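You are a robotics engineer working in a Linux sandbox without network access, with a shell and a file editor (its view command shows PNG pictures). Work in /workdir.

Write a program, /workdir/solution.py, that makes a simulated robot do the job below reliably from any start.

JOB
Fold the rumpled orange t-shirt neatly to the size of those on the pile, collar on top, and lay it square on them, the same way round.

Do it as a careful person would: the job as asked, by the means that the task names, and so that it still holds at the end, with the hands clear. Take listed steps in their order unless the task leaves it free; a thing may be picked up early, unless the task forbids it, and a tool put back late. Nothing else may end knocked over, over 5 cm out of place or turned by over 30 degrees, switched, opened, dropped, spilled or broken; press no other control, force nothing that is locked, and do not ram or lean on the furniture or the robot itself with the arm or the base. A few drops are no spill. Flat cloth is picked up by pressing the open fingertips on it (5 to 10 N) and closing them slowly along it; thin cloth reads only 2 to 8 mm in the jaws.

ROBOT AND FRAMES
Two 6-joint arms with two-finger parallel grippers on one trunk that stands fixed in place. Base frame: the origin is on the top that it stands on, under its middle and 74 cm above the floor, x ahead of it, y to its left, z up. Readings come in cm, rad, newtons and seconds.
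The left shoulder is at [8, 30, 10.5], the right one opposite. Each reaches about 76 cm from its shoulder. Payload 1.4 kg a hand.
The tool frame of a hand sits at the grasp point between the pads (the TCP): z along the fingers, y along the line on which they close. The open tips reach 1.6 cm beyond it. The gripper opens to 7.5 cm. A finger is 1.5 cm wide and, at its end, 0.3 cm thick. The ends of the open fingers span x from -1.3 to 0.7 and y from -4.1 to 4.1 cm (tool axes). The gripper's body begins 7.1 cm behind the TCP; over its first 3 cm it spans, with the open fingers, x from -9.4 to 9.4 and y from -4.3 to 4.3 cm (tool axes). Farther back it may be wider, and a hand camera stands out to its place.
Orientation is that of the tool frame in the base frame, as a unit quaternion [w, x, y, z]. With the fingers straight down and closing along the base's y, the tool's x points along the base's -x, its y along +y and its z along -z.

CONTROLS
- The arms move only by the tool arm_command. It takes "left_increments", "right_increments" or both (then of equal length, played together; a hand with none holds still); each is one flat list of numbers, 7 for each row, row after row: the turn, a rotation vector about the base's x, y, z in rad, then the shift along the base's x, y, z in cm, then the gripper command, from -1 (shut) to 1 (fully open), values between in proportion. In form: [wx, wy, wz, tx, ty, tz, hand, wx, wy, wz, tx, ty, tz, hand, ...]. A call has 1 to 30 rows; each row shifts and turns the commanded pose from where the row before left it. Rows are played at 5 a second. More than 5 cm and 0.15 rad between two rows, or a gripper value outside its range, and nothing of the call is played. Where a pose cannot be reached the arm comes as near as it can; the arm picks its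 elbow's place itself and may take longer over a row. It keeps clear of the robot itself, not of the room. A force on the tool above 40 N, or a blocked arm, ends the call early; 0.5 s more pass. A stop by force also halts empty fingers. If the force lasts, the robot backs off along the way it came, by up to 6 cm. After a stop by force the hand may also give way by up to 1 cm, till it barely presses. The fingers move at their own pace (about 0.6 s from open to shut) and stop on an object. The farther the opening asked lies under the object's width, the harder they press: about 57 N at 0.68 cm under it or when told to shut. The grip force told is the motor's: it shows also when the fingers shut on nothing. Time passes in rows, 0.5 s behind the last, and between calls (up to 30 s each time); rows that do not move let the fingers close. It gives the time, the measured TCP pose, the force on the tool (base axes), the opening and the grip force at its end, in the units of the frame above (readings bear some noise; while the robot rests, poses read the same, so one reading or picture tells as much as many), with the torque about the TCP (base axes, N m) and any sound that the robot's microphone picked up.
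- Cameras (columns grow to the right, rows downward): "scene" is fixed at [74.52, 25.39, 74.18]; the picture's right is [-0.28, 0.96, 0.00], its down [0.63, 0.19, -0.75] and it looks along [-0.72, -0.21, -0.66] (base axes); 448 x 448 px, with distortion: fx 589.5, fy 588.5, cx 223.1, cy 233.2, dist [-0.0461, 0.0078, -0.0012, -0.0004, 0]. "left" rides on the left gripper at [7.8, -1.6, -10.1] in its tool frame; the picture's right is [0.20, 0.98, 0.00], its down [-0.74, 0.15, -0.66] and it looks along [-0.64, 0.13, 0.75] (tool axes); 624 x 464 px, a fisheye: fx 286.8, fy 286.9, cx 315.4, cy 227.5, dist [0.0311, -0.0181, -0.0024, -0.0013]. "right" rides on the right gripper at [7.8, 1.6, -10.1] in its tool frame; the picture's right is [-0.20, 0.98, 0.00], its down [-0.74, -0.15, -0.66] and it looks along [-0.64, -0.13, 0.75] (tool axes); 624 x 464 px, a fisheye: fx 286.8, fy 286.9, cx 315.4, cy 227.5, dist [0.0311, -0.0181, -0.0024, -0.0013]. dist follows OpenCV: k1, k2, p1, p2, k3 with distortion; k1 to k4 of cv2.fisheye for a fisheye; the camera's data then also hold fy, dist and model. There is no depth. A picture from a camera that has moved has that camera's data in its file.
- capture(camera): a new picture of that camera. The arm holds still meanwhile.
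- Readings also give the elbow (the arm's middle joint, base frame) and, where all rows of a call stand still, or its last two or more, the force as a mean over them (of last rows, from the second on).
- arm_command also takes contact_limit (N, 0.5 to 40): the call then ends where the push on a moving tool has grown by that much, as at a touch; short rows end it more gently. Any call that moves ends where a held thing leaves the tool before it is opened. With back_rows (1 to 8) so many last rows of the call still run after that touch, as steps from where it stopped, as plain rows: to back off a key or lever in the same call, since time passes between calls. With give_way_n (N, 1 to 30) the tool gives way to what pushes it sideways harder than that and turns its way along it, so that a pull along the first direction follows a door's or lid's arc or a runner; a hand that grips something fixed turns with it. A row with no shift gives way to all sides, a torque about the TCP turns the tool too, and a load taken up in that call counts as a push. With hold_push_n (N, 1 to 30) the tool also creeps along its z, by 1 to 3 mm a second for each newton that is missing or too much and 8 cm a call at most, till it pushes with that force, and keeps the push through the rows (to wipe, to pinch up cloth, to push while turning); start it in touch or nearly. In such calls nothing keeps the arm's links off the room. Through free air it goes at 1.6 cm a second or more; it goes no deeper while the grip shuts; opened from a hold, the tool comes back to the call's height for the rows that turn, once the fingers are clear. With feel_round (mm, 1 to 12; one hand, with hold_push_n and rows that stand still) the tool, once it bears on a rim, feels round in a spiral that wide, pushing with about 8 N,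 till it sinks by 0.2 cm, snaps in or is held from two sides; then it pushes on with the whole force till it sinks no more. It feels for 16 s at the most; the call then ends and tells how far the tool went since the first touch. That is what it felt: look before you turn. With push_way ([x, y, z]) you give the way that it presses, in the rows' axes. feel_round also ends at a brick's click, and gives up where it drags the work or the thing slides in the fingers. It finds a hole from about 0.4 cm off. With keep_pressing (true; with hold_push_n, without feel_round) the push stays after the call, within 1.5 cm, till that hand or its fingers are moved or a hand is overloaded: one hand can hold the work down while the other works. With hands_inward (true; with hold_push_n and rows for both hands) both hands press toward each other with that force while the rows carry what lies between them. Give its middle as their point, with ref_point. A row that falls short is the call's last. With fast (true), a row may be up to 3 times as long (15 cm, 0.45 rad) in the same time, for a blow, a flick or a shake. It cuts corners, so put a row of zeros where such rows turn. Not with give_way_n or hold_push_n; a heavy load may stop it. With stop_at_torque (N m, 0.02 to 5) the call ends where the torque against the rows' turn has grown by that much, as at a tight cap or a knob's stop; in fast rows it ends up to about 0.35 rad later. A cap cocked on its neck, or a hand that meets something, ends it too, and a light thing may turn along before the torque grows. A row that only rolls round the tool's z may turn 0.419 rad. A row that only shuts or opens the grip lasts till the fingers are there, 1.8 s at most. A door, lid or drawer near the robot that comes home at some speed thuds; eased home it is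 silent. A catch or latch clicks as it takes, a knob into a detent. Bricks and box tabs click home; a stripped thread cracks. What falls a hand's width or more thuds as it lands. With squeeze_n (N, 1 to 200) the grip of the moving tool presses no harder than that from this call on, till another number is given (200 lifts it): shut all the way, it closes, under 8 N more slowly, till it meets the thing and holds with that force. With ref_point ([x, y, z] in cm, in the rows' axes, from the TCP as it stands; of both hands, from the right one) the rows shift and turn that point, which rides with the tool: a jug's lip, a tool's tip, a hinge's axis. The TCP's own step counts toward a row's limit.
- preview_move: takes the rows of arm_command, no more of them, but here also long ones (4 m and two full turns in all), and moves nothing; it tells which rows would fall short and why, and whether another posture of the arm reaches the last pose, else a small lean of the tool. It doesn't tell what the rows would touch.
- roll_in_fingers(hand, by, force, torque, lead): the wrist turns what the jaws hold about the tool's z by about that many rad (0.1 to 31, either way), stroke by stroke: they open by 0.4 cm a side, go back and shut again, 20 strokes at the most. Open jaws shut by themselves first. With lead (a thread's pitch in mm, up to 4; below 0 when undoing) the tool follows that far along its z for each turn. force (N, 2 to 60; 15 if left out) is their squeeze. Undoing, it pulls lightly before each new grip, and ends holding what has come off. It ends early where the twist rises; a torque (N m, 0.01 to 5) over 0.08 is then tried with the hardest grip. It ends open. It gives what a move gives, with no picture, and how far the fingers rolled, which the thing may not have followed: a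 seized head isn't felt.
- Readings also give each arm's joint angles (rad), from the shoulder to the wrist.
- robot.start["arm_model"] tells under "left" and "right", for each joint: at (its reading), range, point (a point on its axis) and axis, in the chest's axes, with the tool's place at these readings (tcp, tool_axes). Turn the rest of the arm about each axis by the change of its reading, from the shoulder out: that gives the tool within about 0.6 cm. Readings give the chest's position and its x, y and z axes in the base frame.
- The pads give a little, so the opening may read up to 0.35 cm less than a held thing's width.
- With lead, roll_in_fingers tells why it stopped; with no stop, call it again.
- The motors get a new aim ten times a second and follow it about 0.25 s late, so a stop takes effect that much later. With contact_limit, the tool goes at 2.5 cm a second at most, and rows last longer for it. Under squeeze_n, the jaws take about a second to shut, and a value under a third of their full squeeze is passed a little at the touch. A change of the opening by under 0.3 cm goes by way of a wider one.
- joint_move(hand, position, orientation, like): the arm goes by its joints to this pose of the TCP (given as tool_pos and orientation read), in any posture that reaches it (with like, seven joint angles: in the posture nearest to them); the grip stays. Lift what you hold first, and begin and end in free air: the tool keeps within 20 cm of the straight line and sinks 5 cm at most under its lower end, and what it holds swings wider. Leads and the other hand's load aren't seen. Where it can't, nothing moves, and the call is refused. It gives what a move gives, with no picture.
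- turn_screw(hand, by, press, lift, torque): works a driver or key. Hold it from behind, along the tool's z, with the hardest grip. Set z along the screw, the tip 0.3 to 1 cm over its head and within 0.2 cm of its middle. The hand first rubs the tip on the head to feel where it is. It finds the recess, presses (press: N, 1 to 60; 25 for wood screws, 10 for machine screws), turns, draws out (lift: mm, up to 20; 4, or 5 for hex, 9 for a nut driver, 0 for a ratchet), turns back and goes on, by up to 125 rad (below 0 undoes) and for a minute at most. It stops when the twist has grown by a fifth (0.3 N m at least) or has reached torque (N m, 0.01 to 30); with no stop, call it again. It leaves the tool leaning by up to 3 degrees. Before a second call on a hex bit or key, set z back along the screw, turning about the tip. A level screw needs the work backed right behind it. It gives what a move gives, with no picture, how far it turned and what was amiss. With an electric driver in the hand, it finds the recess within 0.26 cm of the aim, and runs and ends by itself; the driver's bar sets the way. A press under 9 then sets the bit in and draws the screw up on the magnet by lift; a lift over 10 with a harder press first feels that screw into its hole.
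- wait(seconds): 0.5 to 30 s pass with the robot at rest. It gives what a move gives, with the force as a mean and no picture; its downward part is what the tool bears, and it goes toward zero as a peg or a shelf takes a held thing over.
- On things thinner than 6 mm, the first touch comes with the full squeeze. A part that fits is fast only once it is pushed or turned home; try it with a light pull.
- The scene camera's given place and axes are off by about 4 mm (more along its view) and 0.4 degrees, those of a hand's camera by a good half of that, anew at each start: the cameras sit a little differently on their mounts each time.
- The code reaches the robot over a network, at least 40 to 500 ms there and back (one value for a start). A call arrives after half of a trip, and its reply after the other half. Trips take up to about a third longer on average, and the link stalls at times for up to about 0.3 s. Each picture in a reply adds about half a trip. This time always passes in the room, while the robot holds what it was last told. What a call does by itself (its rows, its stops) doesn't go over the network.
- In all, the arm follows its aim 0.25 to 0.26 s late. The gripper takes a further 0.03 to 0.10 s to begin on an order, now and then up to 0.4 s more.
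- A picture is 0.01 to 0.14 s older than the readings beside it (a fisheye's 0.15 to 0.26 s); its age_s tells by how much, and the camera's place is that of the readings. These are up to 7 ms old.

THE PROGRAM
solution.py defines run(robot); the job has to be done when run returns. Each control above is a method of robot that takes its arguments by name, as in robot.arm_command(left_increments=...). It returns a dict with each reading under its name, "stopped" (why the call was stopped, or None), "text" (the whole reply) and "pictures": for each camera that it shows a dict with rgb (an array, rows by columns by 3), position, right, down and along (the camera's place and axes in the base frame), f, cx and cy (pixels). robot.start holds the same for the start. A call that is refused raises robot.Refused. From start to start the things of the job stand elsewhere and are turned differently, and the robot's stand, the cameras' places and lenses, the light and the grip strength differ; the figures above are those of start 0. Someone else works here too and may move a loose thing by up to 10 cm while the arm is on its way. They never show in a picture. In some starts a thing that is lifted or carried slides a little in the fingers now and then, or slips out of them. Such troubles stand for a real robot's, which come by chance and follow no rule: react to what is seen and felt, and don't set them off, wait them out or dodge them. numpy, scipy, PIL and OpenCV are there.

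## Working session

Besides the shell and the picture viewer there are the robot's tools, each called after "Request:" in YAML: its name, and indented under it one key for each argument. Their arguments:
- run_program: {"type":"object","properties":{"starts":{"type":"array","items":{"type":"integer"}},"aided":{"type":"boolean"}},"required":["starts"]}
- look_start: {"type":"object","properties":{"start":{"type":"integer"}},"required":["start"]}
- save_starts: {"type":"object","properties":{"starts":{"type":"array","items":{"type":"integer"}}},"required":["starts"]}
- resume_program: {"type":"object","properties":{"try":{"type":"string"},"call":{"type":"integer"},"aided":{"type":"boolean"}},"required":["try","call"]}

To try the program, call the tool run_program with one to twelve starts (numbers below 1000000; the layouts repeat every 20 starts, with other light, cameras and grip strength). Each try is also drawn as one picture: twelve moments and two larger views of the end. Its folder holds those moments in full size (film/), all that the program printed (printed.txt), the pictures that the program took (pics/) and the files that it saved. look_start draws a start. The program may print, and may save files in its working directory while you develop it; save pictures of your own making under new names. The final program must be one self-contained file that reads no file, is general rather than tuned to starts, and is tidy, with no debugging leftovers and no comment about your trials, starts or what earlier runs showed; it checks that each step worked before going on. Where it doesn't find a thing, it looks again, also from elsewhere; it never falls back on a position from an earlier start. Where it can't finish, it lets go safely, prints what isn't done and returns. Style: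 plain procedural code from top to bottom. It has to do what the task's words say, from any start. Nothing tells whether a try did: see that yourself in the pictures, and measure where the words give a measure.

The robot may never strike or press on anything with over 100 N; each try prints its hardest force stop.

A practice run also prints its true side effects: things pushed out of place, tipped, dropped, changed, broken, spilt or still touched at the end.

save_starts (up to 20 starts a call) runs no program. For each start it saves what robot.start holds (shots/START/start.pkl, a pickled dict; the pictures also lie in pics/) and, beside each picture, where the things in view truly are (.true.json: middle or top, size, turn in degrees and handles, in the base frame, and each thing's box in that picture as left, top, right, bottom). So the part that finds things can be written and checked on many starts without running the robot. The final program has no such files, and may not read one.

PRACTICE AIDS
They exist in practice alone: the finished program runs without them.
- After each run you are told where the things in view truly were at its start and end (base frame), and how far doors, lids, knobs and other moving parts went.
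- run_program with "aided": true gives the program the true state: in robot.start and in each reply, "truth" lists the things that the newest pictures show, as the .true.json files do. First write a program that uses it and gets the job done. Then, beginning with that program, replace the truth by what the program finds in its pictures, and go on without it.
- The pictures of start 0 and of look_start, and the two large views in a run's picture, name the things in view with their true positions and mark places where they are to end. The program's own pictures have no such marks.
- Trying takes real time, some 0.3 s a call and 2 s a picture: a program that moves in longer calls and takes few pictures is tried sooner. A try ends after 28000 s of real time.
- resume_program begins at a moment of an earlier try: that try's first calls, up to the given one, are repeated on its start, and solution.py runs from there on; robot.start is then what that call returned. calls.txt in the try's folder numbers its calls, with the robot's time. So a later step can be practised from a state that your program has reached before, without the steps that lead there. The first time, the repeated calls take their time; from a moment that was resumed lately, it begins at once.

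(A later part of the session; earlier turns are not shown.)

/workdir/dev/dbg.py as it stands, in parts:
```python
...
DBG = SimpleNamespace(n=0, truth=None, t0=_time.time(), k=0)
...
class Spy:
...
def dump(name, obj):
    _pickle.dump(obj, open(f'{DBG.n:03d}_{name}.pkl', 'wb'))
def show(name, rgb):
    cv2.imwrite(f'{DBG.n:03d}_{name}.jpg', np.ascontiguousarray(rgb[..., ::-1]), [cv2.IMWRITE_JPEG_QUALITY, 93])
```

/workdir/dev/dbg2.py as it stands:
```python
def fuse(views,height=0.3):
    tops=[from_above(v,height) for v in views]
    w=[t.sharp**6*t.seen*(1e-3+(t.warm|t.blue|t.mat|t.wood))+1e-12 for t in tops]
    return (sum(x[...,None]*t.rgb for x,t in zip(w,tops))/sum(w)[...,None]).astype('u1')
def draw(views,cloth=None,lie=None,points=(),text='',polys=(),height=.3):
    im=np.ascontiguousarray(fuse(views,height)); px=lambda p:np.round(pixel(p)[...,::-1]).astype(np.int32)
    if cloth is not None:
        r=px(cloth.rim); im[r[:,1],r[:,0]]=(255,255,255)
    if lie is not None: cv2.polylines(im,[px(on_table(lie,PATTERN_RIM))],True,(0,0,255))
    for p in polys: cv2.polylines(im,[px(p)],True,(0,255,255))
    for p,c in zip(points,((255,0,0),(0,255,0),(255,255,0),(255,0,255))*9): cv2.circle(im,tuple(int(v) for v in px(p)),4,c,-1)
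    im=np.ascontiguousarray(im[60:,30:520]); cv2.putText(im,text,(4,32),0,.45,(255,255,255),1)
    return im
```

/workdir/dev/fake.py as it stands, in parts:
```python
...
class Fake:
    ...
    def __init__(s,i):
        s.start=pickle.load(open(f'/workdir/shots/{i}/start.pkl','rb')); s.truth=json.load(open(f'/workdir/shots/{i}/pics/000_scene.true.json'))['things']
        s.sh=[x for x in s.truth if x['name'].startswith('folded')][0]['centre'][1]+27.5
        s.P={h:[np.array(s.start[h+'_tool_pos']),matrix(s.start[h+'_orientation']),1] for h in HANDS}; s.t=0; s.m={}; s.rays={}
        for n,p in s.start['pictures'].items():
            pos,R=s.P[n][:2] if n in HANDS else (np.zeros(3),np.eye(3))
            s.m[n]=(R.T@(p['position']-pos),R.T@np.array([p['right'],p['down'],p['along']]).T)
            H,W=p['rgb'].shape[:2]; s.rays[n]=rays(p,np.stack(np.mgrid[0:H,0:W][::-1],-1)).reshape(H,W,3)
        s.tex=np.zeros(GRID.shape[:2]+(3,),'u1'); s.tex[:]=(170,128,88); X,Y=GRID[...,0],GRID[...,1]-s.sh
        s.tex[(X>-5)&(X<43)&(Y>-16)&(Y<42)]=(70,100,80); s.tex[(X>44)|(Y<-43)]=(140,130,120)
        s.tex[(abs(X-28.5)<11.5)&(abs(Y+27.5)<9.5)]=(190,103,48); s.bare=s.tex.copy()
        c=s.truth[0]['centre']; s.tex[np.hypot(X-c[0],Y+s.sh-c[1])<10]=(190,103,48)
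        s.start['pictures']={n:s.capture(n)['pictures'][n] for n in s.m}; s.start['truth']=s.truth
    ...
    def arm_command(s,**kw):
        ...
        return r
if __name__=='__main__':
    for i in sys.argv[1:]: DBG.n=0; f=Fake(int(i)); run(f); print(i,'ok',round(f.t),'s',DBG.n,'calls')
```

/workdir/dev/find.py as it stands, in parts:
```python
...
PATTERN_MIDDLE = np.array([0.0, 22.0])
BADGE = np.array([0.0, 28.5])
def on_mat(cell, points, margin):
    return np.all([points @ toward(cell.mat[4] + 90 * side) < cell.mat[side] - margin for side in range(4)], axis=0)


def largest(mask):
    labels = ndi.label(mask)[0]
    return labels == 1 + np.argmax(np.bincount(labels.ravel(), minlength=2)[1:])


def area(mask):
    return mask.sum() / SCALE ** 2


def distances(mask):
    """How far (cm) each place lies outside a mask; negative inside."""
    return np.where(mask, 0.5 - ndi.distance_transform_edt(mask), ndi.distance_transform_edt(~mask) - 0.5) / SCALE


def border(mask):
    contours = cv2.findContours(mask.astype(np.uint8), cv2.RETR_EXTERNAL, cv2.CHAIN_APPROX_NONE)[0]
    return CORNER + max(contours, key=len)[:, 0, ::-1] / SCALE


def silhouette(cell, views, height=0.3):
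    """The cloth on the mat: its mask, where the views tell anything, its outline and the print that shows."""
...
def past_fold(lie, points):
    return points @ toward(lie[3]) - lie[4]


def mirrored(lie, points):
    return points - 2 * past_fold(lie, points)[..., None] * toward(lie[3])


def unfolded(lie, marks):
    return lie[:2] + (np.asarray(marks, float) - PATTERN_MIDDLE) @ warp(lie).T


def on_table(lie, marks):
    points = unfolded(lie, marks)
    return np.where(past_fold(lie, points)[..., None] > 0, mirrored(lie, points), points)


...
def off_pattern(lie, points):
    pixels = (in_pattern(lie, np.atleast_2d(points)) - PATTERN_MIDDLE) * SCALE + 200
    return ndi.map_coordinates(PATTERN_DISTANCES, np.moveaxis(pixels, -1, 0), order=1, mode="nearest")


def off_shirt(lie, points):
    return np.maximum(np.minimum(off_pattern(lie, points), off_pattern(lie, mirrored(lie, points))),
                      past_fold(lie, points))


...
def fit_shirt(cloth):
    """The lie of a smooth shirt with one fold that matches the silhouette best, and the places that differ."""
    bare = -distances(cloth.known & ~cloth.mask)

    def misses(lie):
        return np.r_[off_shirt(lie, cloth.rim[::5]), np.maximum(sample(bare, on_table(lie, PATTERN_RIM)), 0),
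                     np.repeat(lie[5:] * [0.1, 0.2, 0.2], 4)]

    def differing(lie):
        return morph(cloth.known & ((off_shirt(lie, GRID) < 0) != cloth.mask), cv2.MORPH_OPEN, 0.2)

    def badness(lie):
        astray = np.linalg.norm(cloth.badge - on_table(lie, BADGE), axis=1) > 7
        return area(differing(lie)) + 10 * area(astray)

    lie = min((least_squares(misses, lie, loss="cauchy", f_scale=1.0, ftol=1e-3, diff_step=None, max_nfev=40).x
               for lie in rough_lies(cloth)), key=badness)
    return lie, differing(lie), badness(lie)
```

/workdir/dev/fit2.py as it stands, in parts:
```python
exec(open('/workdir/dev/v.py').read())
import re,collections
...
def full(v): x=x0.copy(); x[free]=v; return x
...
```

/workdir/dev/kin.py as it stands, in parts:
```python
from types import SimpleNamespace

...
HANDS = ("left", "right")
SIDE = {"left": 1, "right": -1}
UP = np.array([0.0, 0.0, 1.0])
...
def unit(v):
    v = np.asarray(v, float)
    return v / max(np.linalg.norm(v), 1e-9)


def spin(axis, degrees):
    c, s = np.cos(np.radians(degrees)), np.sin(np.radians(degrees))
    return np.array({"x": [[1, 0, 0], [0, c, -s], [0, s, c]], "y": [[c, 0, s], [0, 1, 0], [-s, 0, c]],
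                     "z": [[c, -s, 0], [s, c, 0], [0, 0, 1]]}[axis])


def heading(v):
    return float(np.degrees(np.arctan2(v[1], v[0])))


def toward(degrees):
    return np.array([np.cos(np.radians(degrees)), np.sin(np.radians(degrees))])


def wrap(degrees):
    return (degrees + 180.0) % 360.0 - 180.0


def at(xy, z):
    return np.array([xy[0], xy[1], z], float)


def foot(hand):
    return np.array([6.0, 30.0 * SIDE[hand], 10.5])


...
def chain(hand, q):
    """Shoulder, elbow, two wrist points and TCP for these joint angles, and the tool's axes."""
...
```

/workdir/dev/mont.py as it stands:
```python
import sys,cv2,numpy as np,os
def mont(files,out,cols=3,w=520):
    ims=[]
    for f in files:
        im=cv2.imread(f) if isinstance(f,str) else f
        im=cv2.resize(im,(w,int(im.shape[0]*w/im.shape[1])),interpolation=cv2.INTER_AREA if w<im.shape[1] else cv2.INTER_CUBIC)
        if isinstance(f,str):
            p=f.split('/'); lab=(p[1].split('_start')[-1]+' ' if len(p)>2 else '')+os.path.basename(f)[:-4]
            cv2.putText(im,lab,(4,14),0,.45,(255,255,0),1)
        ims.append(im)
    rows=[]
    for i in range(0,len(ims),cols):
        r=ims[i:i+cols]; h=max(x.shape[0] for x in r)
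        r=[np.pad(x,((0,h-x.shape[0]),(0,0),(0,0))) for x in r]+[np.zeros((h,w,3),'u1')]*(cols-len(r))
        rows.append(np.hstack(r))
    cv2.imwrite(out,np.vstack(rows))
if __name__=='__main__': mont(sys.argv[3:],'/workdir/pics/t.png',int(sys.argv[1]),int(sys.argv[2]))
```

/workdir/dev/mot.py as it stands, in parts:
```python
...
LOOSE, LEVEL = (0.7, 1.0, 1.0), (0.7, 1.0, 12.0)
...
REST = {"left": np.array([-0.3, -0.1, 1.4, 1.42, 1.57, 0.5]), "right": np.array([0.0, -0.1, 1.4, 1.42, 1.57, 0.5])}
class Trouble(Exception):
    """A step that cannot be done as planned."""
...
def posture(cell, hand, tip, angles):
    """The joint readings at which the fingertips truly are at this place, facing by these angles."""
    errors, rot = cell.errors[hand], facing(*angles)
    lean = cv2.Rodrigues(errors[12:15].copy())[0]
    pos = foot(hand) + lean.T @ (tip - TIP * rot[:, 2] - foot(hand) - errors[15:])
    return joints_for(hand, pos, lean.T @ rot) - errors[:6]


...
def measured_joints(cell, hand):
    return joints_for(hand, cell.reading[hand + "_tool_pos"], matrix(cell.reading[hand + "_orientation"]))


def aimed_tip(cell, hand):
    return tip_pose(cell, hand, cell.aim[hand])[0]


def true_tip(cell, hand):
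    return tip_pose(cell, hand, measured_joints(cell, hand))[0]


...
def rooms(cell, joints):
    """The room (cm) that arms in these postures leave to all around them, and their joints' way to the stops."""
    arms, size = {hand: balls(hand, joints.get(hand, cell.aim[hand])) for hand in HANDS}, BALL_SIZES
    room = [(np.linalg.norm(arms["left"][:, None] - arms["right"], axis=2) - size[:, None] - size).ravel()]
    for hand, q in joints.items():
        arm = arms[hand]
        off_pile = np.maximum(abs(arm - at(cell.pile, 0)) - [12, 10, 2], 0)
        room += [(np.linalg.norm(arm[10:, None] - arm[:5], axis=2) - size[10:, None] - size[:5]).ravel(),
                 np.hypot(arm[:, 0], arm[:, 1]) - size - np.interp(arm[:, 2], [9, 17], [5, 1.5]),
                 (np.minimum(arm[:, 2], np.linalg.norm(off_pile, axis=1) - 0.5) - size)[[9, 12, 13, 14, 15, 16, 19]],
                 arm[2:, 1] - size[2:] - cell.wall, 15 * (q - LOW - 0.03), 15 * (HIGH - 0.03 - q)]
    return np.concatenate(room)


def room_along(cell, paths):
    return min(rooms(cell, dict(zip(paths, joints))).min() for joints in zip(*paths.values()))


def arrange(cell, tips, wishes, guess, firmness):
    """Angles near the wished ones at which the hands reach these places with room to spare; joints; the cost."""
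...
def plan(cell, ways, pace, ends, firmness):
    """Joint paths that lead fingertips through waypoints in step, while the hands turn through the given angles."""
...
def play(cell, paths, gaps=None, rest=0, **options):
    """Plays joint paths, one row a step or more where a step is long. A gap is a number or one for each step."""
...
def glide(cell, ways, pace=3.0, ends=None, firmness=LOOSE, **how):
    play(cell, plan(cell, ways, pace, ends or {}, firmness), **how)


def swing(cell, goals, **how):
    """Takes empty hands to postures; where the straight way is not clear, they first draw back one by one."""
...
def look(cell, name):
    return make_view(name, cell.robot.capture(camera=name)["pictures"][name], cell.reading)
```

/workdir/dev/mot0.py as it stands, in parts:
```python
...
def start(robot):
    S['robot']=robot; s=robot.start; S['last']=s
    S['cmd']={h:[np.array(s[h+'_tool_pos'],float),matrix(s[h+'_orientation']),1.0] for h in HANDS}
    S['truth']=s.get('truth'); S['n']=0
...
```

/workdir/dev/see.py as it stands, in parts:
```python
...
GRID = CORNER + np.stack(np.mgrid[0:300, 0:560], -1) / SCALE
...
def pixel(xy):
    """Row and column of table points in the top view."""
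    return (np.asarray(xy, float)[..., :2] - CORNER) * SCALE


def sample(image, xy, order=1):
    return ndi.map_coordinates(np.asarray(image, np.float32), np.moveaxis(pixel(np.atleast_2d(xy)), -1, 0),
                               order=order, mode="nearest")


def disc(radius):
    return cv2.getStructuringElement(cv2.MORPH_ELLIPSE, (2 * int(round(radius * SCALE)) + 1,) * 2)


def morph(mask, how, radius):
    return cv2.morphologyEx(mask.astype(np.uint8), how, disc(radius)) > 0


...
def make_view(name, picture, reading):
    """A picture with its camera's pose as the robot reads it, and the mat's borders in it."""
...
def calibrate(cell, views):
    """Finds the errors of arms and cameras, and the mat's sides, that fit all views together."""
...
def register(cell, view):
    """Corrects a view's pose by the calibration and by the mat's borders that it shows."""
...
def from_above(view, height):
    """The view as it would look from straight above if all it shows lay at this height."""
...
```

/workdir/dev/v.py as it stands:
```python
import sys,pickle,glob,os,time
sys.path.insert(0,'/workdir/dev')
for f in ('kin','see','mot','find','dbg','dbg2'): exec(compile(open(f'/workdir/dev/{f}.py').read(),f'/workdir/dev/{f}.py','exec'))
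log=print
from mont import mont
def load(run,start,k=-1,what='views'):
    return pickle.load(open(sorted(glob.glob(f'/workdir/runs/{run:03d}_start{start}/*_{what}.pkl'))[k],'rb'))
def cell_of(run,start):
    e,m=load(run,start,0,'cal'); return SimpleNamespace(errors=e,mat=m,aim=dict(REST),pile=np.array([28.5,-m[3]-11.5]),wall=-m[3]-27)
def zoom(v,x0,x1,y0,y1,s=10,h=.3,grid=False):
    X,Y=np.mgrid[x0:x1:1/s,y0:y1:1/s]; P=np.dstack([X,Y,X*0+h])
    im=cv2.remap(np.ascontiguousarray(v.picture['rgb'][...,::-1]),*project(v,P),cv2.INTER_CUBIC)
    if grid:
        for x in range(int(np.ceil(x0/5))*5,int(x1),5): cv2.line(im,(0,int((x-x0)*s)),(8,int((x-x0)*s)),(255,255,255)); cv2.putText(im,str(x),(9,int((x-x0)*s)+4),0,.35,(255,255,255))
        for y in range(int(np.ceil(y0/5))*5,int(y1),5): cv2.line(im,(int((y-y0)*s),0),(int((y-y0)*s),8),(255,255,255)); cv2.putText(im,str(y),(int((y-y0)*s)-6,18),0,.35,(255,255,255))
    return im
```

```bash
cd /workdir && python3 - <<'E'
s=open('dev/mot.py').read()
s=s.replace("off_pile = np.maximum(abs(arm - at(cell.pile, 0)) - [12, 10, 2], 0)","off_pile = np.maximum(abs(arm - cell.keep_off[0]) - cell.keep_off[1], 0)")
open('dev/mot.py','w').write(s)
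s=open('dev/v.py').read()
s=s.replace("pile=np.array([28.5,-m[3]-11.5])","keep_off=np.array([[28.5,-m[3]-11.5,0],[12,10,2]])").replace("'find','dbg'","'find','job','dbg'")
open('dev/v.py','w').write(s)
s=open('/tmp/a.py').read()
s=s.replace("pile=np.array([28.5,-27.5+sh])","keep_off=np.array([[28.5,-27.5+sh,0],[12,10,2]])")
open('/tmp/a.py','w').write(s)
E
cat >> dev/find.py <<'E'


def block(mask, near):
    """The rectangle that a folded shirt fills. Its way, toward the collar, lies within 45 degrees of near."""
    rim, points = border(mask), GRID[mask]

    def crispness(turn):
        counts = [np.histogram((rim - rim.mean(0)) @ toward(own), 600, (-30, 30))[0] for own in (turn, turn + 90)]
        return (ndi.gaussian_filter1d(np.array(counts, float), 3) ** 2).sum()

    turn = max(near + np.arange(-44.75, 45, 0.5), key=crispness)
    axes = np.array([toward(turn), toward(turn + 90)])
    low, high = np.percentile(points @ axes.T, [2, 98], axis=0)
    middle, size = (low + high) / 2 @ axes, (high - low) / 0.96
    return SimpleNamespace(middle=middle, way=axes[0], side=axes[1], length=size[0], width=size[1],
                           filled=area(mask) / size.prod(), jut=(abs((rim - middle) @ axes.T) - size / 2).max())


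def badge_place(views, region):
    """Where the blue print in a region lies in space, by the sight lines of all views that show it."""
    weight, pull = 1e-6 * np.eye(3), np.zeros(3)
    for view in views:
        top = from_above(view, 3.0)
        blue = largest(top.blue & region)
        if area(blue) > 8 and top.warm[(distances(blue) - 1.2) ** 2 < 0.1].mean() > 0.9:
            sight = at(GRID[ndi.binary_fill_holes(blue)].mean(0), 3.0) - view.origin
            across = np.eye(3) - np.outer(unit(sight), unit(sight))
            weight, pull = weight + across, pull + across @ view.origin
    return np.linalg.solve(weight, pull) if np.linalg.eigvalsh(weight)[0] > 0.04 else None


def pile_in(cell, views):
    """The top of the pile beside the mat, or None. The first view is the one from above it."""
    tops = [from_above(view, 3.0) for view in views]
    orange = sum(top.sharp ** 2 * top.seen * (1.0 * (top.orange | top.blue) - 0.4) for top in tops) > 0
    region = morph(largest(morph(orange, cv2.MORPH_OPEN, 2) & ~on_mat(cell, GRID, 0)), cv2.MORPH_DILATE, 10)
    badge = badge_place(views, region)
    if badge is None:
        return None
    top = from_above(views[0], badge[2] - 0.5)
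    mask = morph(morph(top.orange | top.blue, cv2.MORPH_OPEN, 0.2) & region, cv2.MORPH_CLOSE, 1.4)
    mask = largest(morph(ndi.binary_fill_holes(mask), cv2.MORPH_OPEN, 1.0))
    if area(mask) < 150:
        return None
    pile = block(mask, heading(GRID[mask].mean(0) - badge[:2]))
    pile.badge, pile.mask = badge, mask
    return pile
E
cat > dev/job.py <<'E'


# ---------------------------------------------------------------- looking round

SURVEY = {"left": np.array([0.0, -0.36, 1.3, 1.42, 1.1, 1.55]), "right": np.array([0.4, -0.36, 1.28, 1.42, 1.05, 1.45])}
SIDEWAYS = np.array([0.3, 0, 0, 0, 0.4, 0])
NARROW = dict.fromkeys(HANDS, 0.3)


def learn_cell(cell):
    """Looks at the mat's borders from several postures (x, y outward, z, yaw) and calibrates arms and cameras."""
    views = [make_view(name, picture, cell.reading) for name, picture in cell.reading["pictures"].items()]
    for stations in (((26, 16, 14, -100), (26, 16, 14, -100)), ((36, -2, 14, -50), (24, 22, 16, -10)),
                     ((17, 0, 14, -5), (34, 20, 18, 30)), ((34, 22, 18, 30), (17, 0, 14, -5)),
                     ((26, 28, 16, 10), (36, -4, 14, -50))):
        goals = {}
        for hand, (x, y, z, yaw) in zip(HANDS, stations):
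            angles = [[yaw * SIDE[hand], 0, 0]]
            goals.update(arrange(cell, {hand: np.array([x, y * SIDE[hand], z])}, angles, angles, LOOSE)[1])
        swing(cell, goals, gaps=NARROW, rest=1)
        views += [look(cell, hand) for hand in HANDS]
    swing(cell, SURVEY, rest=1)
    calibrate(cell, views + [look(cell, name) for name in HANDS + ("scene",)])
    if min(cell.mat[0] + cell.mat[2], cell.mat[1] + cell.mat[3]) < 40 or sum(len(view.lines) for view in views) < 12:
        raise Trouble("the mat is not to be seen")


def find_pile(cell):
    for outward in (1.0, 1.3, 0.7):
        swing(cell, {"left": SURVEY["left"], "right": SURVEY["right"] + outward * SIDEWAYS}, gaps=NARROW, rest=1)
        pile = pile_in(cell, [register(cell, look(cell, name)) for name in ("right", "left", "scene")])
        if pile is not None:
            cell.keep_off = np.array([at(pile.middle, 0), [pile.length / 2 + 1, pile.width / 2 + 0.5, 2]])
            cell.wall = min(cell.wall, pile.middle[1] - pile.width / 2 - 6)
            return pile
    raise Trouble("the pile is not to be seen")


def find_cloth(cell, hands=HANDS, height=0.3):
    for outward in (0.0, 0.6):
        swing(cell, {hand: SURVEY[hand] + outward * SIDEWAYS for hand in hands}, gaps=NARROW, rest=1)
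        cloth = silhouette(cell, [register(cell, look(cell, name)) for name in hands + ("scene",)], height)
        if cloth is not None:
            return cloth
    raise Trouble("the shirt is not to be seen")


# ---------------------------------------------------------------- handling cloth


def holds(cell, hand):
    return cell.gap[hand] == 0 and cell.reading[hand + "_finger_gap"] > 0.1


def pinch_angles(cell, spots):
    """The angles at which hands can pinch at their spots (place and wished angles), and how awkward that is."""
    wishes = np.array([angles for _, angles in spots.values()], float)
    angles, _, cost = arrange(cell, {hand: at(spot[0], -1.5) for hand, spot in spots.items()}, wishes, wishes, LEVEL)
    return angles, cost


def pinch(cell, spots, gap=3.5):
    """Presses the open fingertips on the cloth and closes them slowly; a hand that gets none presses harder."""
    places = {hand: spot[0] for hand, spot in spots.items()}
    angles, cost = pinch_angles(cell, spots)
    if cost > 4:
        raise Trouble("the cloth lies out of reach")
    above = {}
    for hand, place in places.items():
        outward = place - np.mean(list(places.values()), axis=0)
        above[hand] = at(place + (unit(outward) + [0, 2 * SIDE[hand]]) * np.clip(10 - np.linalg.norm(outward), 0, 2)
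                         * (len(places) - 1), 9)
    swing(cell, arrange(cell, above, angles, angles, LOOSE)[1], gaps=dict.fromkeys(places, gap))
    angles = dict(zip(places, angles))
    lead = plan(cell, {hand: [at(place, 5), at(place, 3)] for hand, place in places.items()}, 2.5, angles, LOOSE)
    for harder in (0, 0.6, 1.2):
        paths, gaps = {}, {}
        for hand in lead:
            depth = 0.55 + 0.035 * np.linalg.norm(places[hand] - foot(hand)[:2]) + harder
            heights = np.r_[1.5, 0.5, -depth / 2, -depth, 0.06 * np.arange(5) - depth]
            paths[hand] = lead[hand] + [posture(cell, hand, at(places[hand], z), angles[hand]) for z in heights]
            gaps[hand] = np.r_[np.full(len(paths[hand]) - 5, gap), np.linspace(gap, 0, 5)]
        try:
            play(cell, paths, gaps)
        except Trouble:
            play(cell, {hand: path[-1:] for hand, path in paths.items()}, dict.fromkeys(paths, 0), rest=1)
        lead = {hand: path[-1:] * 2 for hand, path in lead.items() if not holds(cell, hand)}
        if not lead:
            return
    raise Trouble("the fingers get no hold of the cloth")


def carry(cell, ways, **how):
    glide(cell, ways, **how)
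    if not all(holds(cell, hand) for hand in ways):
        raise Trouble("the cloth slipped from the fingers")


def let_go(cell, strokes, gap=2.5):
    """Opens the fingers and draws them off, first along the cloth by a stroke for each hand, then up."""
    glide(cell, {hand: [aimed_tip(cell, hand) + at(unit(stroke) * gap / 2, 0.2)] for hand, stroke in strokes.items()},
          pace=0.07 + gap / 6 * np.any(list(strokes.values())), firmness=(9, 9, 9),
          gaps=dict.fromkeys(strokes, np.linspace(0.5, gap, 4)[1:]))
    tips = {hand: aimed_tip(cell, hand) + at(stroke, 0.5) for hand, stroke in strokes.items()}
    glide(cell, {hand: [tip, tip + 7 * UP] for hand, tip in tips.items()}, pace=1.4)


def put_down(cell):
    """Leaves whatever the hands hold on the mat and takes them clear of it."""
    holding = [hand for hand in HANDS if holds(cell, hand) and aimed_tip(cell, hand)[2] > 2]
    for hand in HANDS:
        if hand not in holding:
            if aimed_tip(cell, hand)[2] < 10:
                let_go(cell, {hand: np.zeros(2)}, gap=4)
            swing(cell, {hand: REST[hand]})
    if holding:
        tips = {hand: aimed_tip(cell, hand) for hand in holding}
        shift = np.array([cell.mat[0] - 20, (cell.mat[1] - cell.mat[3]) / 2, 0]) - np.mean(list(tips.values()), axis=0)
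        high = 45 / len(holding)
        glide(cell, {hand: [at(tip + shift / 4, high), at(tip + shift * 3 / 4, high), at(tip + shift, 7)]
                     for hand, tip in tips.items()}, pace=4)
        let_go(cell, dict.fromkeys(holding, np.zeros(2)), gap=5)


def arc(start, end, top, low):
    turns = np.linspace(0, np.pi, 13)[1:]
    return [at(start + (end - start) * (0.5 * turn / np.pi + 0.25 * (1 - np.cos(turn))),
               top * np.sin(turn) + low * turn / np.pi) for turn in turns]


def inside(cloth, place, depth=1.2):
    """The nearest place that lies this deep within the cloth."""
    points = GRID[cloth.outside <= max(-depth, cloth.outside.min())]
    return points[np.linalg.norm(points - place, axis=1).argmin()]


# ---------------------------------------------------------------- spreading the shirt

HEM_CORNER, SLEEVE_TIP = (14.7, 1.3), (-22.6, 32.6)


def hang_and_lay(cell, longest):
    """Hangs the shirt taut from both hands beyond the table's edge and draws it in over the edge, which smooths it."""
    def banked(bank):
        return {hand: (-90 * SIDE[hand], 0, bank * SIDE[hand]) for hand in HANDS}

    def lanes(span):
        first = max(min(-13, cell.mat[1] - 2 - span), cell.pile.middle[1] + cell.pile.width / 2 + 5)
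        return {"right": first, "left": first + span}

    edge, tips = cell.mat[0], {hand: aimed_tip(cell, hand) for hand in HANDS}
    span = min(np.linalg.norm(tips["left"] - tips["right"]), longest)
    carry(cell, {hand: [tips[hand] + 8 * UP, [edge + 3, y, 26], [edge + 11, y, 36]]
                 for hand, y in lanes(span - 1).items()}, pace=3.5, ends=banked(45))
    lag = 0
    while lag < 2.3 and span < longest:
        span = min(span + 3, longest)
        carry(cell, {hand: [[edge + 11, y, 36]] for hand, y in lanes(span).items()}, rest=1)
        lag = span - np.linalg.norm(true_tip(cell, "left") - true_tip(cell, "right"))
    span -= max(lag - 1, 0)
    carry(cell, {hand: [[edge + 11, y, 35], [edge + 11, y, 18], [edge + 4, y, 7], [edge - 18, y, 3]]
                 for hand, y in lanes(span).items()}, pace=3.5, ends=banked(25))
    nearest = {hand: np.interp(abs(y), [13, 18, 25, 30], [10, 12, 14, 16.5]) for hand, y in lanes(span).items()}
    span = np.sqrt(max((span - 0.7) ** 2 - (nearest["left"] - nearest["right"]) ** 2, 0))
    carry(cell, {hand: [[nearest[hand], y, 1]] for hand, y in lanes(span).items()}, pace=2, ends=banked(10))
    let_go(cell, dict.fromkeys(HANDS, np.zeros(2)))


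def lobe(cell, cloth):
    """A place on the corner of the cloth that sticks out most, by preference toward the left arm."""
    cover = cv2.filter2D((cloth.mask | ~cloth.known).astype(np.float32), -1, disc(4) / disc(4).sum())
    outward = cloth.rim - cloth.middle
    handy = outward @ unit(foot("left")[:2] - cloth.middle) / np.linalg.norm(outward, axis=1)
    for corner in cloth.rim[np.argsort(sample(cover, cloth.rim) - 0.3 * handy)]:
        if all(np.linalg.norm(corner - other) > 3 for other in cell.tried):
            cell.tried.append(corner)
            yield inside(cloth, corner, 1.6)


def shake_out(cell, cloth, lie):
    """Hangs the shirt from one corner, trails it along the mat, takes its tail too and lays it out."""
    sleeves = [] if lie is None else [free_place(cloth, lie, np.multiply(SLEEVE_TIP, [side, 1])) for side in (1, -1)]
    for place in itertools.chain((place for place in sleeves if place is not None), lobe(cell, cloth)):
        spots = {"left": (place, (-30, 0, 0))}
        if pinch_angles(cell, spots)[1] < 1.5:
            break
    else:
        cell.tried.clear()
        raise Trouble("no corner of the shirt is within reach")
    pinch(cell, spots)
    x, y = cell.mat[0] - 11, cell.mat[1] - 7
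    carry(cell, {"left": [at(place + [4, -1], 12), [x - 4, y - 27, 32], [x + 2, y - 37, 53]]}, pace=4,
          ends={"left": (-50, 50, 0)})
    shake = [v for drop in (-12, 12, -12, 12, 0, 0, 0) for v in (0, 0, 0, 0, 0, drop, -1)]
    cell.reading = cell.robot.arm_command(left_increments=shake, fast=True)
    if cell.reading["stopped"]:
        cell.aim["left"] = measured_joints(cell, "left")
    carry(cell, {"left": [[x + 1, y - 36, 43], [x - 1, y - 25, 25], [x - 3, y - 11, 12], [x - 3, y, 6]]}, pace=4,
          ends={"left": (-80, 10, 0)})
    cloth, held = find_cloth(cell, ("right",), 0.6), true_tip(cell, "left")[:2]
    tail = inside(cloth, max(border(cloth.mask), key=lambda point: np.linalg.norm(point - held)))
    if np.linalg.norm(tail - held) < 25:
        raise Trouble("the shirt hangs bunched")
    pinch(cell, {"right": (tail, (heading(held - tail), 0, 0))})
    hang_and_lay(cell, 54)


def free_place(cloth, lie, mark):
    """Where a mark of the pattern can be pinched with no other part of the shirt on or under it, or None."""
    place = on_table(lie, mark)
    other = mirrored(lie, unfolded(lie, mark))
    covered = past_fold(lie, place) < -3 and off_pattern(lie, other)[0] < 1.5
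    near = inside(cloth, place, 0.9)
    return None if covered or np.linalg.norm(near - place) > 5 else near


def best_hold(cell, cloth, lie):
    """The free pair of marks that takes the shirt farthest toward its first fold: its rank, spots and span."""
    crease = cell.pile.width / 2 + 0.5
    shoulder, holds_found = (crease, 39.2), []
    pairs = ((0, shoulder, (crease, 1.3)), (2, shoulder, HEM_CORNER), (2.5, (5, 41), HEM_CORNER),
             (3, (0, 40.6), HEM_CORNER), (6, SLEEVE_TIP, HEM_CORNER))
    for (rank, *marks), side in itertools.product(pairs, (1, -1)):
        marks = np.multiply(marks, [side, 1])
        left, right = (free_place(cloth, lie, mark) for mark in marks)
        if left is None or right is None or abs(wrap(heading(left - right) - 90)) > 70:
            continue
        turn = heading(left - right)
        spots = {"left": (left, (turn - 180, 0, 0)), "right": (right, (turn, 0, 0))}
        cost = pinch_angles(cell, spots)[1]
        astray = np.linalg.norm([left, right] - on_table(lie, marks), axis=1).sum()
        turns_over = (cloth.middle - right) @ toward(turn + 90) > 0
        if cost < 3 and (rank > 0 or turns_over and astray < 2):
            span = np.linalg.norm(marks[0] - marks[1]) + 0.5 + rank / 2
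            holds_found.append((rank + cost + astray / 2 - turns_over, rank, spots, span))
    return min(holds_found, key=lambda hold: hold[0])[1:] if holds_found else (None, None, None)


def first_fold_made(cell, cloth, lie):
    """Whether the shirt lies face down, collar to the left, with its near side folded in along the right line."""
    creases = -past_fold(lie, unfolded(lie, [[0, 2], [0, 38]]))
    return cloth.printed < 12 and abs(wrap(lie[2])) < 25 and abs(creases - cell.pile.width / 2).max() < 1.5


def spread(cell):
    """Lays the shirt out anew from better and better holds, till it lies face down with one side folded in."""
    rank = None
    for _ in range(10):
        cloth = find_cloth(cell)
        lie, badness = fit_shirt(cloth) if area(cloth.mask) > 600 else (None, np.inf)
        if rank == 0 and badness < 40 and first_fold_made(cell, cloth, lie):
            return cloth, lie
        rank, spots, span = best_hold(cell, cloth, lie) if badness < 110 else (None, None, None)
        if spots is None:
            shake_out(cell, cloth, lie if badness < 110 else None)
        else:
            pinch(cell, spots)
            hang_and_lay(cell, span)
    raise Trouble("the shirt does not come to lie smooth")


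# ---------------------------------------------------------------- folding and stacking


def fold_far_side(cell, cloth, lie):
    """Draws the shirt out by its far sleeve and hem corner and turns that side over it. Gives the strip."""
    out, width = -toward(lie[3]), cell.pile.width
    places = {"left": inside(cloth, unfolded(lie, (22.6, 32.6)), 0.3), "right": unfolded(lie, HEM_CORNER)}
    pinch(cell, {"left": (places["left"], (heading(out) - 90, 0, 0)),
                 "right": (places["right"], (heading(out) + 90, 0, 0))})
    near = cell.mat[0] - 6 - width
    depths = {hand: -past_fold(lie, place) for hand, place in places.items()}
    lengths = {hand: (place - places["right"]) @ toward(heading(out) + 90) for hand, place in places.items()}
    drawn = {hand: np.array([near + depths[hand], places["right"][1] + 1.5 + lengths[hand]]) for hand in HANDS}
    carry(cell, {hand: [at(places[hand], 1.0), at(drawn[hand], 1.0)] for hand in HANDS}, pace=1.5)
    flaps = {hand: depths[hand] - width for hand in HANDS}
    carry(cell, {hand: arc(drawn[hand], drawn[hand] - [2 * flaps[hand], 0], 0.75 * flaps[hand], 1.0) for hand in HANDS},
          pace=2, ends={hand: (-90 * SIDE[hand], 0, 35 * SIDE[hand]) for hand in HANDS})
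    let_go(cell, dict.fromkeys(HANDS, np.array([-3.0, 0])))


def fold_in_half(cell, cloth, strip):
    """Takes the strip by its shoulders and turns its upper half over onto the lower one."""
    points, spots = GRID[cloth.outside < -1.3], {}
    for hand in HANDS:
        corner = points[(points @ (0.8 * strip.way - SIDE[hand] * strip.side)).argmax()]
        spots[hand] = (corner, (heading(strip.way) - 90 - 45 * SIDE[hand], 20, 0))
    pinch(cell, spots, gap=5)
    along = (GRID[cloth.mask] - strip.middle) @ strip.way
    crease = strip.middle + (along.min() + along.max() - 1.0) / 2 * strip.way
    ways = {}
    for hand, (corner, _) in spots.items():
        reach = (corner - crease) @ strip.way
        ways[hand] = arc(corner, corner - 2 * reach * strip.way, 0.72 * reach, 1.8)
    carry(cell, ways, pace=2.2, ends={"left": (-30, 10, 25), "right": (30, 25, 25)})
    let_go(cell, dict.fromkeys(HANDS, -3.5 * strip.way), gap=2)


def stack(cell, cloth, packet):
    """Takes the folded shirt by both side edges, turns it like the pile and sets it down on it."""
    pile, spots = cell.pile, {}
    for hand in HANDS:
        edge = inside(cloth, packet.middle + 0.5 * packet.way + SIDE[hand] * packet.width / 2 * packet.side, 1.8)
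        spots[hand] = (edge, (heading(packet.side) - 90 * SIDE[hand], 10, 12))
    pinch(cell, spots, gap=6)
    turn, ways = wrap(heading(pile.way) - heading(packet.way)), {}
    for hand, (edge, _) in spots.items():
        arm = at(edge - packet.middle - SIDE[hand] * packet.side, 0)
        ways[hand] = [arm + at(packet.middle, 3)] + [
            spin("z", turn * share) @ arm + at(packet.middle + share * (pile.middle - packet.middle), pile.badge[2] + 10)
            for share in np.linspace(0, 1, 7)]
    ends = {hand: (heading(pile.side) - 90 * SIDE[hand], 0, 12) for hand in HANDS}
    carry(cell, {hand: way[:2] for hand, way in ways.items()}, pace=2)
    carry(cell, {hand: way[2:] for hand, way in ways.items()}, pace=2, ends=ends, rest=2)
    outs = {hand: SIDE[hand] * pile.side for hand in HANDS}
    carry(cell, {hand: [at(way[-1][:2] + 0.5 * outs[hand], pile.badge[2] + 1.3)] for hand, way in ways.items()},
          pace=1.2, ends=ends)
    let_go(cell, {hand: 2 * out for hand, out in outs.items()}, gap=3)


def neat(shape, width, length):
    return abs(shape.width - width) < 2 and abs(shape.length - length) < 2.5 and shape.filled > 0.88 and shape.jut < 1.8


def run(robot):
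    cell = SimpleNamespace(robot=robot, reading=robot.start, errors={name: np.zeros(18) for name in HANDS + ("scene",)},
                           gap={hand: robot.start[hand + "_finger_gap"] for hand in HANDS}, tried=[],
                           keep_off=np.zeros((2, 3)), wall=foot("right")[1] - 13)
    cell.aim = {hand: measured_joints(cell, hand) for hand in HANDS}
    learn_cell(cell)
    cell.pile = find_pile(cell)
    for _ in range(3):
        try:
            fold_far_side(cell, *spread(cell))
            cloth = find_cloth(cell, height=0.5)
            fold_in_half(cell, cloth, block(cloth.mask, 90))
            cloth = find_cloth(cell, height=0.9)
            stack(cell, cloth, block(cloth.mask, -90))
            find_pile(cell)
            return
        except Trouble as trouble:
            print(trouble)
            put_down(cell)
E
sed -i 's/^from types import SimpleNamespace/import itertools\nfrom types import SimpleNamespace/' dev/kin.py
sed -i 's/    return lie, differing(lie), badness(lie)/    return lie, badness(lie)/' dev/find.py
cat > dev/hook.py <<'E'
def _hook(name):
    def deco(f):
        old=globals()[name]; globals()[name]=lambda *a,**k:f(old,*a,**k)
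    return deco
def rect(b): return np.array([b.middle+i*b.length/2*b.way+j*b.width/2*b.side for i,j in((1,1),(1,-1),(-1,-1),(-1,1))])
@_hook('play')
def _(old,cell,paths,*a,**how):
    r=room_along(cell,paths)
    if r<0.7: log('ROOM',round(r,1),[(divmod(int(x.argmin()),20),float(x.min().round(1))) for x in (rooms(cell,dict(zip(paths,j))) for j in zip(*paths.values())) if x.min()<.7][:6])
    if cell.reading['clock']>DBG.limit: raise RuntimeError('time')
    old(cell,paths,*a,**how)
DBG.limit=420
@_hook('learn_cell')
def _(old,cell):
    cell.robot.cell=cell; old(cell); log('mat',cell.mat); dump('cal',(cell.errors,cell.mat))
@_hook('silhouette')
def _(old,cell,views,height=.3):
    dump('views',views); c=old(cell,views,height); DBG.pic=dict(views=views,cloth=c,height=height); DBG.at=DBG.n
    if c: log('cloth',round(area(c.mask)),'printed',c.printed)
    show('top',draw(**DBG.pic)); return c
@_hook('fit_shirt')
def _(old,c):
    lie,bad=old(c); log('fit',lie,round(bad),'creases',-past_fold(lie, unfolded(lie, [[0, 2], [0, 38]]))); DBG.pic.update(lie=lie,text=f'bad {bad:.0f}'); show('top',draw(**DBG.pic)); return lie,bad
@_hook('best_hold')
def _(old,*a):
    r=old(*a); log('hold',r); DBG.pic['text']+=f' rank {r[0]}'; return r
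@_hook('pinch')
def _(old,cell,spots,**k):
    a,c=pinch_angles(cell,spots); log('pinch',[s[0] for s in spots.values()],a.round().tolist(),round(c,2))
    if DBG.at==DBG.n: show('top',draw(points=[s[0] for s in spots.values()],**DBG.pic))
    return old(cell,spots,**k)
@_hook('block')
def _(old,*a):
    b=old(*a); log('block',b.middle,heading(b.way),np.round([b.length,b.width,b.filled,b.jut],2)); return b
@_hook('pile_in')
def _(old,cell,views):
    dump('pile',views); p=old(cell,views); log('pile',p and p.badge)
    show('top',draw(views[:1],polys=[rect(p),border(p.mask)] if p else [],height=p.badge[2]-.5 if p else 3)); return p
for _n in ('spread','shake_out','hang_and_lay','fold_far_side','fold_in_half','stack','put_down'):
    _hook(_n)(lambda old,*a,_n=_n,**k:(log('==',_n,DBG.n),old(*a,**k))[1])
@_hook('run')
def _(old,robot):
    try: old(Spy(robot))
    except Exception:
        import traceback; log(traceback.format_exc()); print('FAILED')
E
cat > dev/mk.sh <<'E'
#!/bin/bash
cd /workdir; cat dev/kin.py dev/see.py dev/find.py dev/mot.py dev/job.py dev/dbg.py dev/dbg2.py "$@" dev/hook.py > solution.py; python3 -c "import ast;ast.parse(open('solution.py').read())"; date
E
python3 - <<'E'
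s=open('/workdir/dev/fake.py').read()
s=s.replace("=(190,103,48); s.bare=s.tex.copy()","=(190,103,48); s.tex[np.hypot(X-33,Y+27.5)<2.5]=(70,100,190); s.bare=s.tex.copy(); s.X,s.Y=X,Y+s.sh")
s=s.replace("if __name__","""
def paint(cell,m,badge=None):
    f=cell.robot.robot; f.tex=f.bare.copy(); f.tex[m]=(190,103,48)
    if badge is not None: f.tex[np.linalg.norm(GRID-badge,axis=2)<2.8]=(70,100,190)
ST=SimpleNamespace(k=0)
SEQ=[((-22,30),(23,32.6),1),((22.6,32.6),(-14.7,1.3),0),((-10,39.2),(-14.7,1.3),1),((-10,39.2),(-10,1.3),0)]
SEQ[1]=((-22.6,32.6),(14.7,1.3),0)
@_hook('hang_and_lay')
def _(old,cell,*a):
    old(cell,*a); l,r,up=SEQ[min(ST.k,3)]; ST.k+=1; L,R=(aimed_tip(cell,h)[:2]-[.5,0] for h in HANDS); l,r=np.array(l),np.array(r)
    t=heading(L-R)-heading(l-r); w=heading(L-R)+90
    lie=np.r_[(L+R)/2-spin('z',t)[:2,:2]@((l+r)/2-PATTERN_MIDDLE),t,w,R@toward(w),0,0,0]
    paint(cell,off_shirt(lie,GRID)<0,on_table(lie,BADGE) if up else None)
@_hook('shake_out')
def _(old,cell,*a):
    ST.k=0; f=cell.robot.robot; paint(cell,np.hypot((f.X-32)/6,(f.Y-cell.mat[1]+29)/22)<1); old(cell,*a)
@_hook('fold_far_side')
def _(old,cell,*a):
    old(cell,*a); f=cell.robot.robot; y=aimed_tip(cell,'right')[1]-1.3; ST.y=y; paint(cell,(abs(f.X-27.5)<9.5)&(abs(f.Y-y-21.5)<21.5))
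@_hook('fold_in_half')
def _(old,cell,*a):
    old(cell,*a); f=cell.robot.robot; paint(cell,(abs(f.X-27.5)<9.5)&(abs(f.Y-ST.y-10.5)<11),np.array([27.5,ST.y+15]))
if __name__""")
open('/workdir/dev/fake.py','w').write(s)
E
dev/mk.sh; time python3 dev/fake.py 0; dev/dl.sh
```

```text
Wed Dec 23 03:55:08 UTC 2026
FAILED
0 ok 24 s 31 calls
# 1 t 3.6 rows 14 | l [26. 16. 14.] [-100 1 2] g 0.3 | r [ 26. -16. 14.] [100 1 -2] g 0.3 
# 4 t 6.8 rows 12 | l [36. -2. 14.] [-48 15 -3] g 0.3 | r [ 24. -22. 16.] [10 9 2] g 0.3 
# 7 t 9.0 rows 7 | l [17. 0. 14.] [-5 1 -3] g 0.3 | r [ 34. -20. 18.] [-31 7 9] g 0.3 
# 10 t 12.4 rows 13 | l [34. 22. 18.] [31 8 -8] g 0.3 | r [17. -0. 14.] [-17 -78 38] g 0.3 
# 13 t 16.6 rows 17 | l [26. 28. 16.] [10 9 -2] g 0.3 | r [36. 4. 14.] [50 16 0] g 0.3 
# 16 t 20.4 rows 15 | l [30.1 17.8 39.1] [ 69 -18 -48] g 0.3 | r [22.5 -9.1 39.8] [-40 -15 51] g 0.3 
mat [42.91 41.89 4.89 15.9 0. ]
# 20 t 21.8 rows 3 | l [30.2 17.8 39.1] [ 69 -18 -48] g 0.3 | r [21.8 -8.2 37.1] [-40 0 46] g 0.3 
pile None
# 24 t 23.0 rows 2 | l [30.2 17.8 39.1] [ 69 -18 -48] g 0.3 | r [21.6 -8. 36.6] [-40 5 46] g 0.3 
pile None
# 28 t 24.4 rows 3 | l [30.2 17.8 39.1] [ 69 -18 -48] g 0.3 | r [22. -8.4 37.7] [-40 -4 47] g 0.3 
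pile None
Traceback (most recent call last):
 File "/workdir/solution.py", line 1110, in _
 try: old(Spy(robot))
 ~~~^^^^^^^^^^^^
 File "/workdir/solution.py", line 1006, in run
 cell.pile = find_pile(cell)
 ~~~~~~~~~^^^^^^
 File "/workdir/solution.py", line 711, in find_pile
 raise Trouble("the pile is not to be seen")
Trouble: the pile is not to be seen

real	0m3.658s
user	0m3.490s
sys	0m0.237s
```

```bash
cd /workdir && python3 - <<'E'
s=open('dev/job.py').read()
old=s[s.index("        goals = {}\n"):s.index("        views += [look(cell, hand) for hand in HANDS]")]
s=s.replace(old,'''        tips = {hand: np.array([x, y * SIDE[hand], z]) for hand, (x, y, z, _) in zip(HANDS, stations)}
        angles = [[station[3] * SIDE[hand], 0, 0] for hand, station in zip(HANDS, stations)]
        swing(cell, arrange(cell, tips, angles, angles, LOOSE)[1], gaps=NARROW, rest=1)
''')
open('dev/job.py','w').write(s)
E
cat > /tmp/t5.py <<'E'
exec(open('/workdir/dev/v.py').read())
ims=[]
for r,s in [(8,s) for s in (0,1,4,5,7,8,10,12,13,14)]+[(13,3)]:
    cell=cell_of(r,s); v=load(r,s,0); v=[v[1],v[0],v[2]]; p=pile_in(cell,v)
    if p is None: print(s,None); ims.append(zoom(v[1],10,50,-50,-10,8,3)); continue
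    print(s,p.badge,p.middle,round(heading(p.way),1),np.round([p.length,p.width,p.filled,p.jut],2))
    ims.append(draw(v[:1],polys=[border(p.mask)],height=p.badge[2]-.5)[40:240,:200,::-1])
mont(ims,'/workdir/pics/t.png',6,300)
E
python3 /tmp/t5.py
```

```text
0 None
1 [ 32.33 -27.59   3.47] [ 27.68 -27.8 ] 179.6 [19.79 17.97  0.99  0.76]
4 None
5 None
7 [ 32.04 -27.7    3.48] [ 27.3  -27.82] -179.8 [19.8  17.9   0.99  0.81]
8 None
10 None
12 [ 32.17 -27.56   3.57] [ 27.49 -27.75] 179.4 [19.8  17.96  0.99  0.74]
13 [ 32.42 -27.63   3.6 ] [ 27.73 -27.85] 179.4 [19.76 17.92  0.99  0.61]
14 NoneTraceback (most recent call last):
  File "/tmp/t5.py", line 4, in <module>
    cell=cell_of(r,s); v=load(r,s,0); v=[v[1],v[0],v[2]]; p=pile_in(cell,v)
  File "<string>", line 9, in cell_of
  File "<string>", line 7, in load
IndexError: list index out of range
```

View /workdir/pics/t.png

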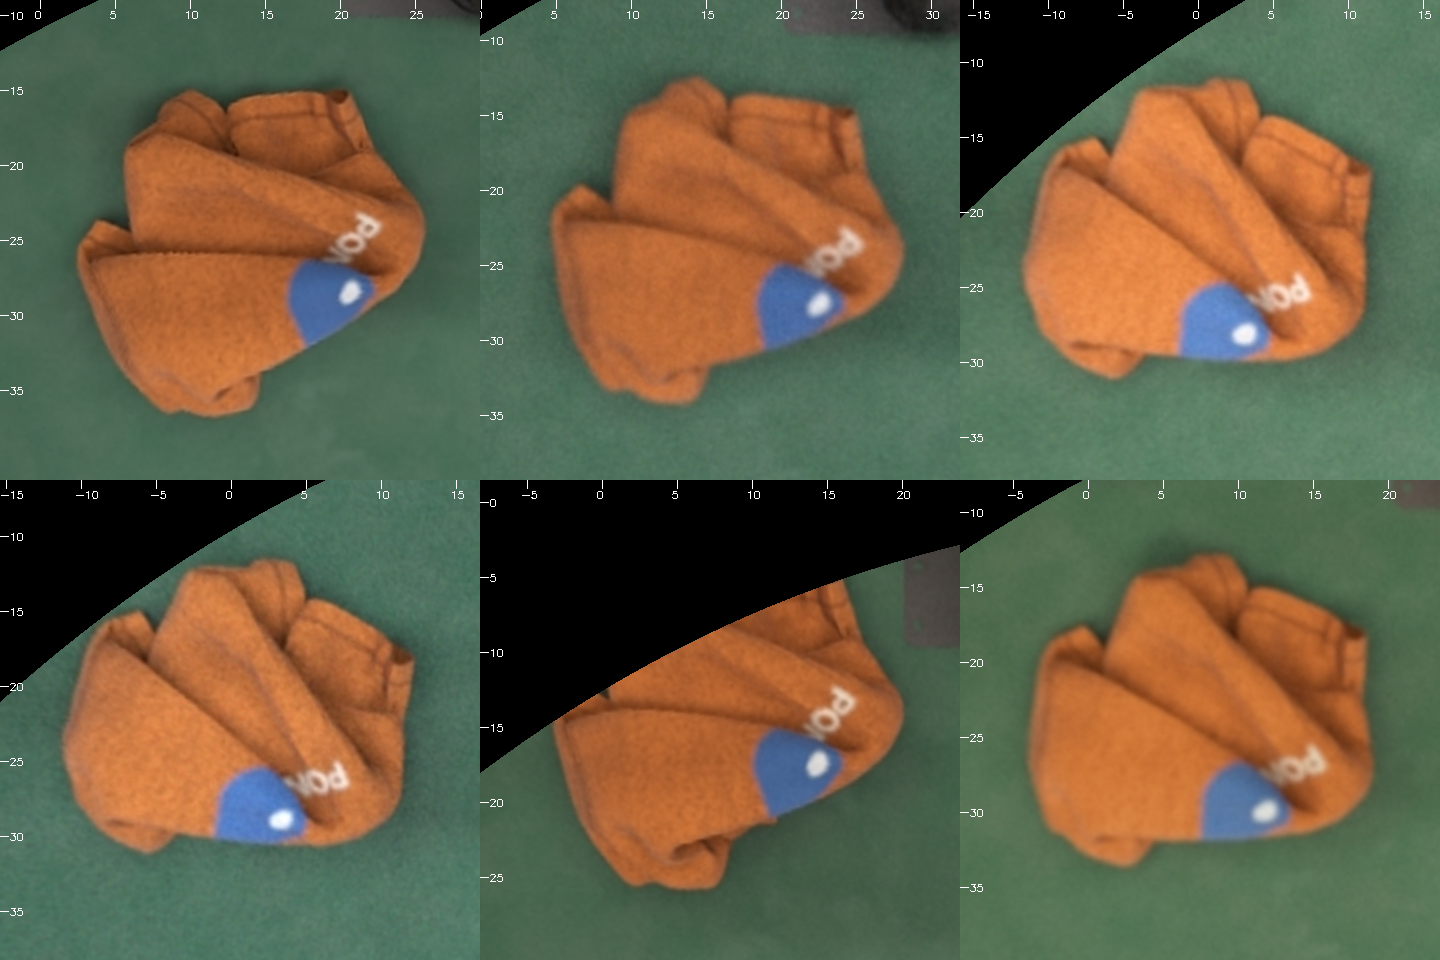

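```bash
cd /workdir && cat > /tmp/t5.py <<'E'
exec(open('/workdir/dev/v.py').read())
ims=[]
for r,s in [(8,s) for s in (0,4,5)]:
    cell=cell_of(r,s); v=load(r,s,0); y=-cell.mat[3]-11.5
    for w in v: ims.append(zoom(w,12,46,y-17,y+17,10,3.6,True))
    t=from_above(v[1],3.6); g=np.clip(t.glow*128,0,255).astype('u1'); g=cv2.applyColorMap(g,cv2.COLORMAP_JET); a=pixel([12,y-17]).astype(int); ims.append(g[a[0]:a[0]+170,a[1]:a[1]+170])
mont(ims,'/workdir/pics/t.png',4,340)
E
python3 /tmp/t5.py
```

```text
(no output)
```

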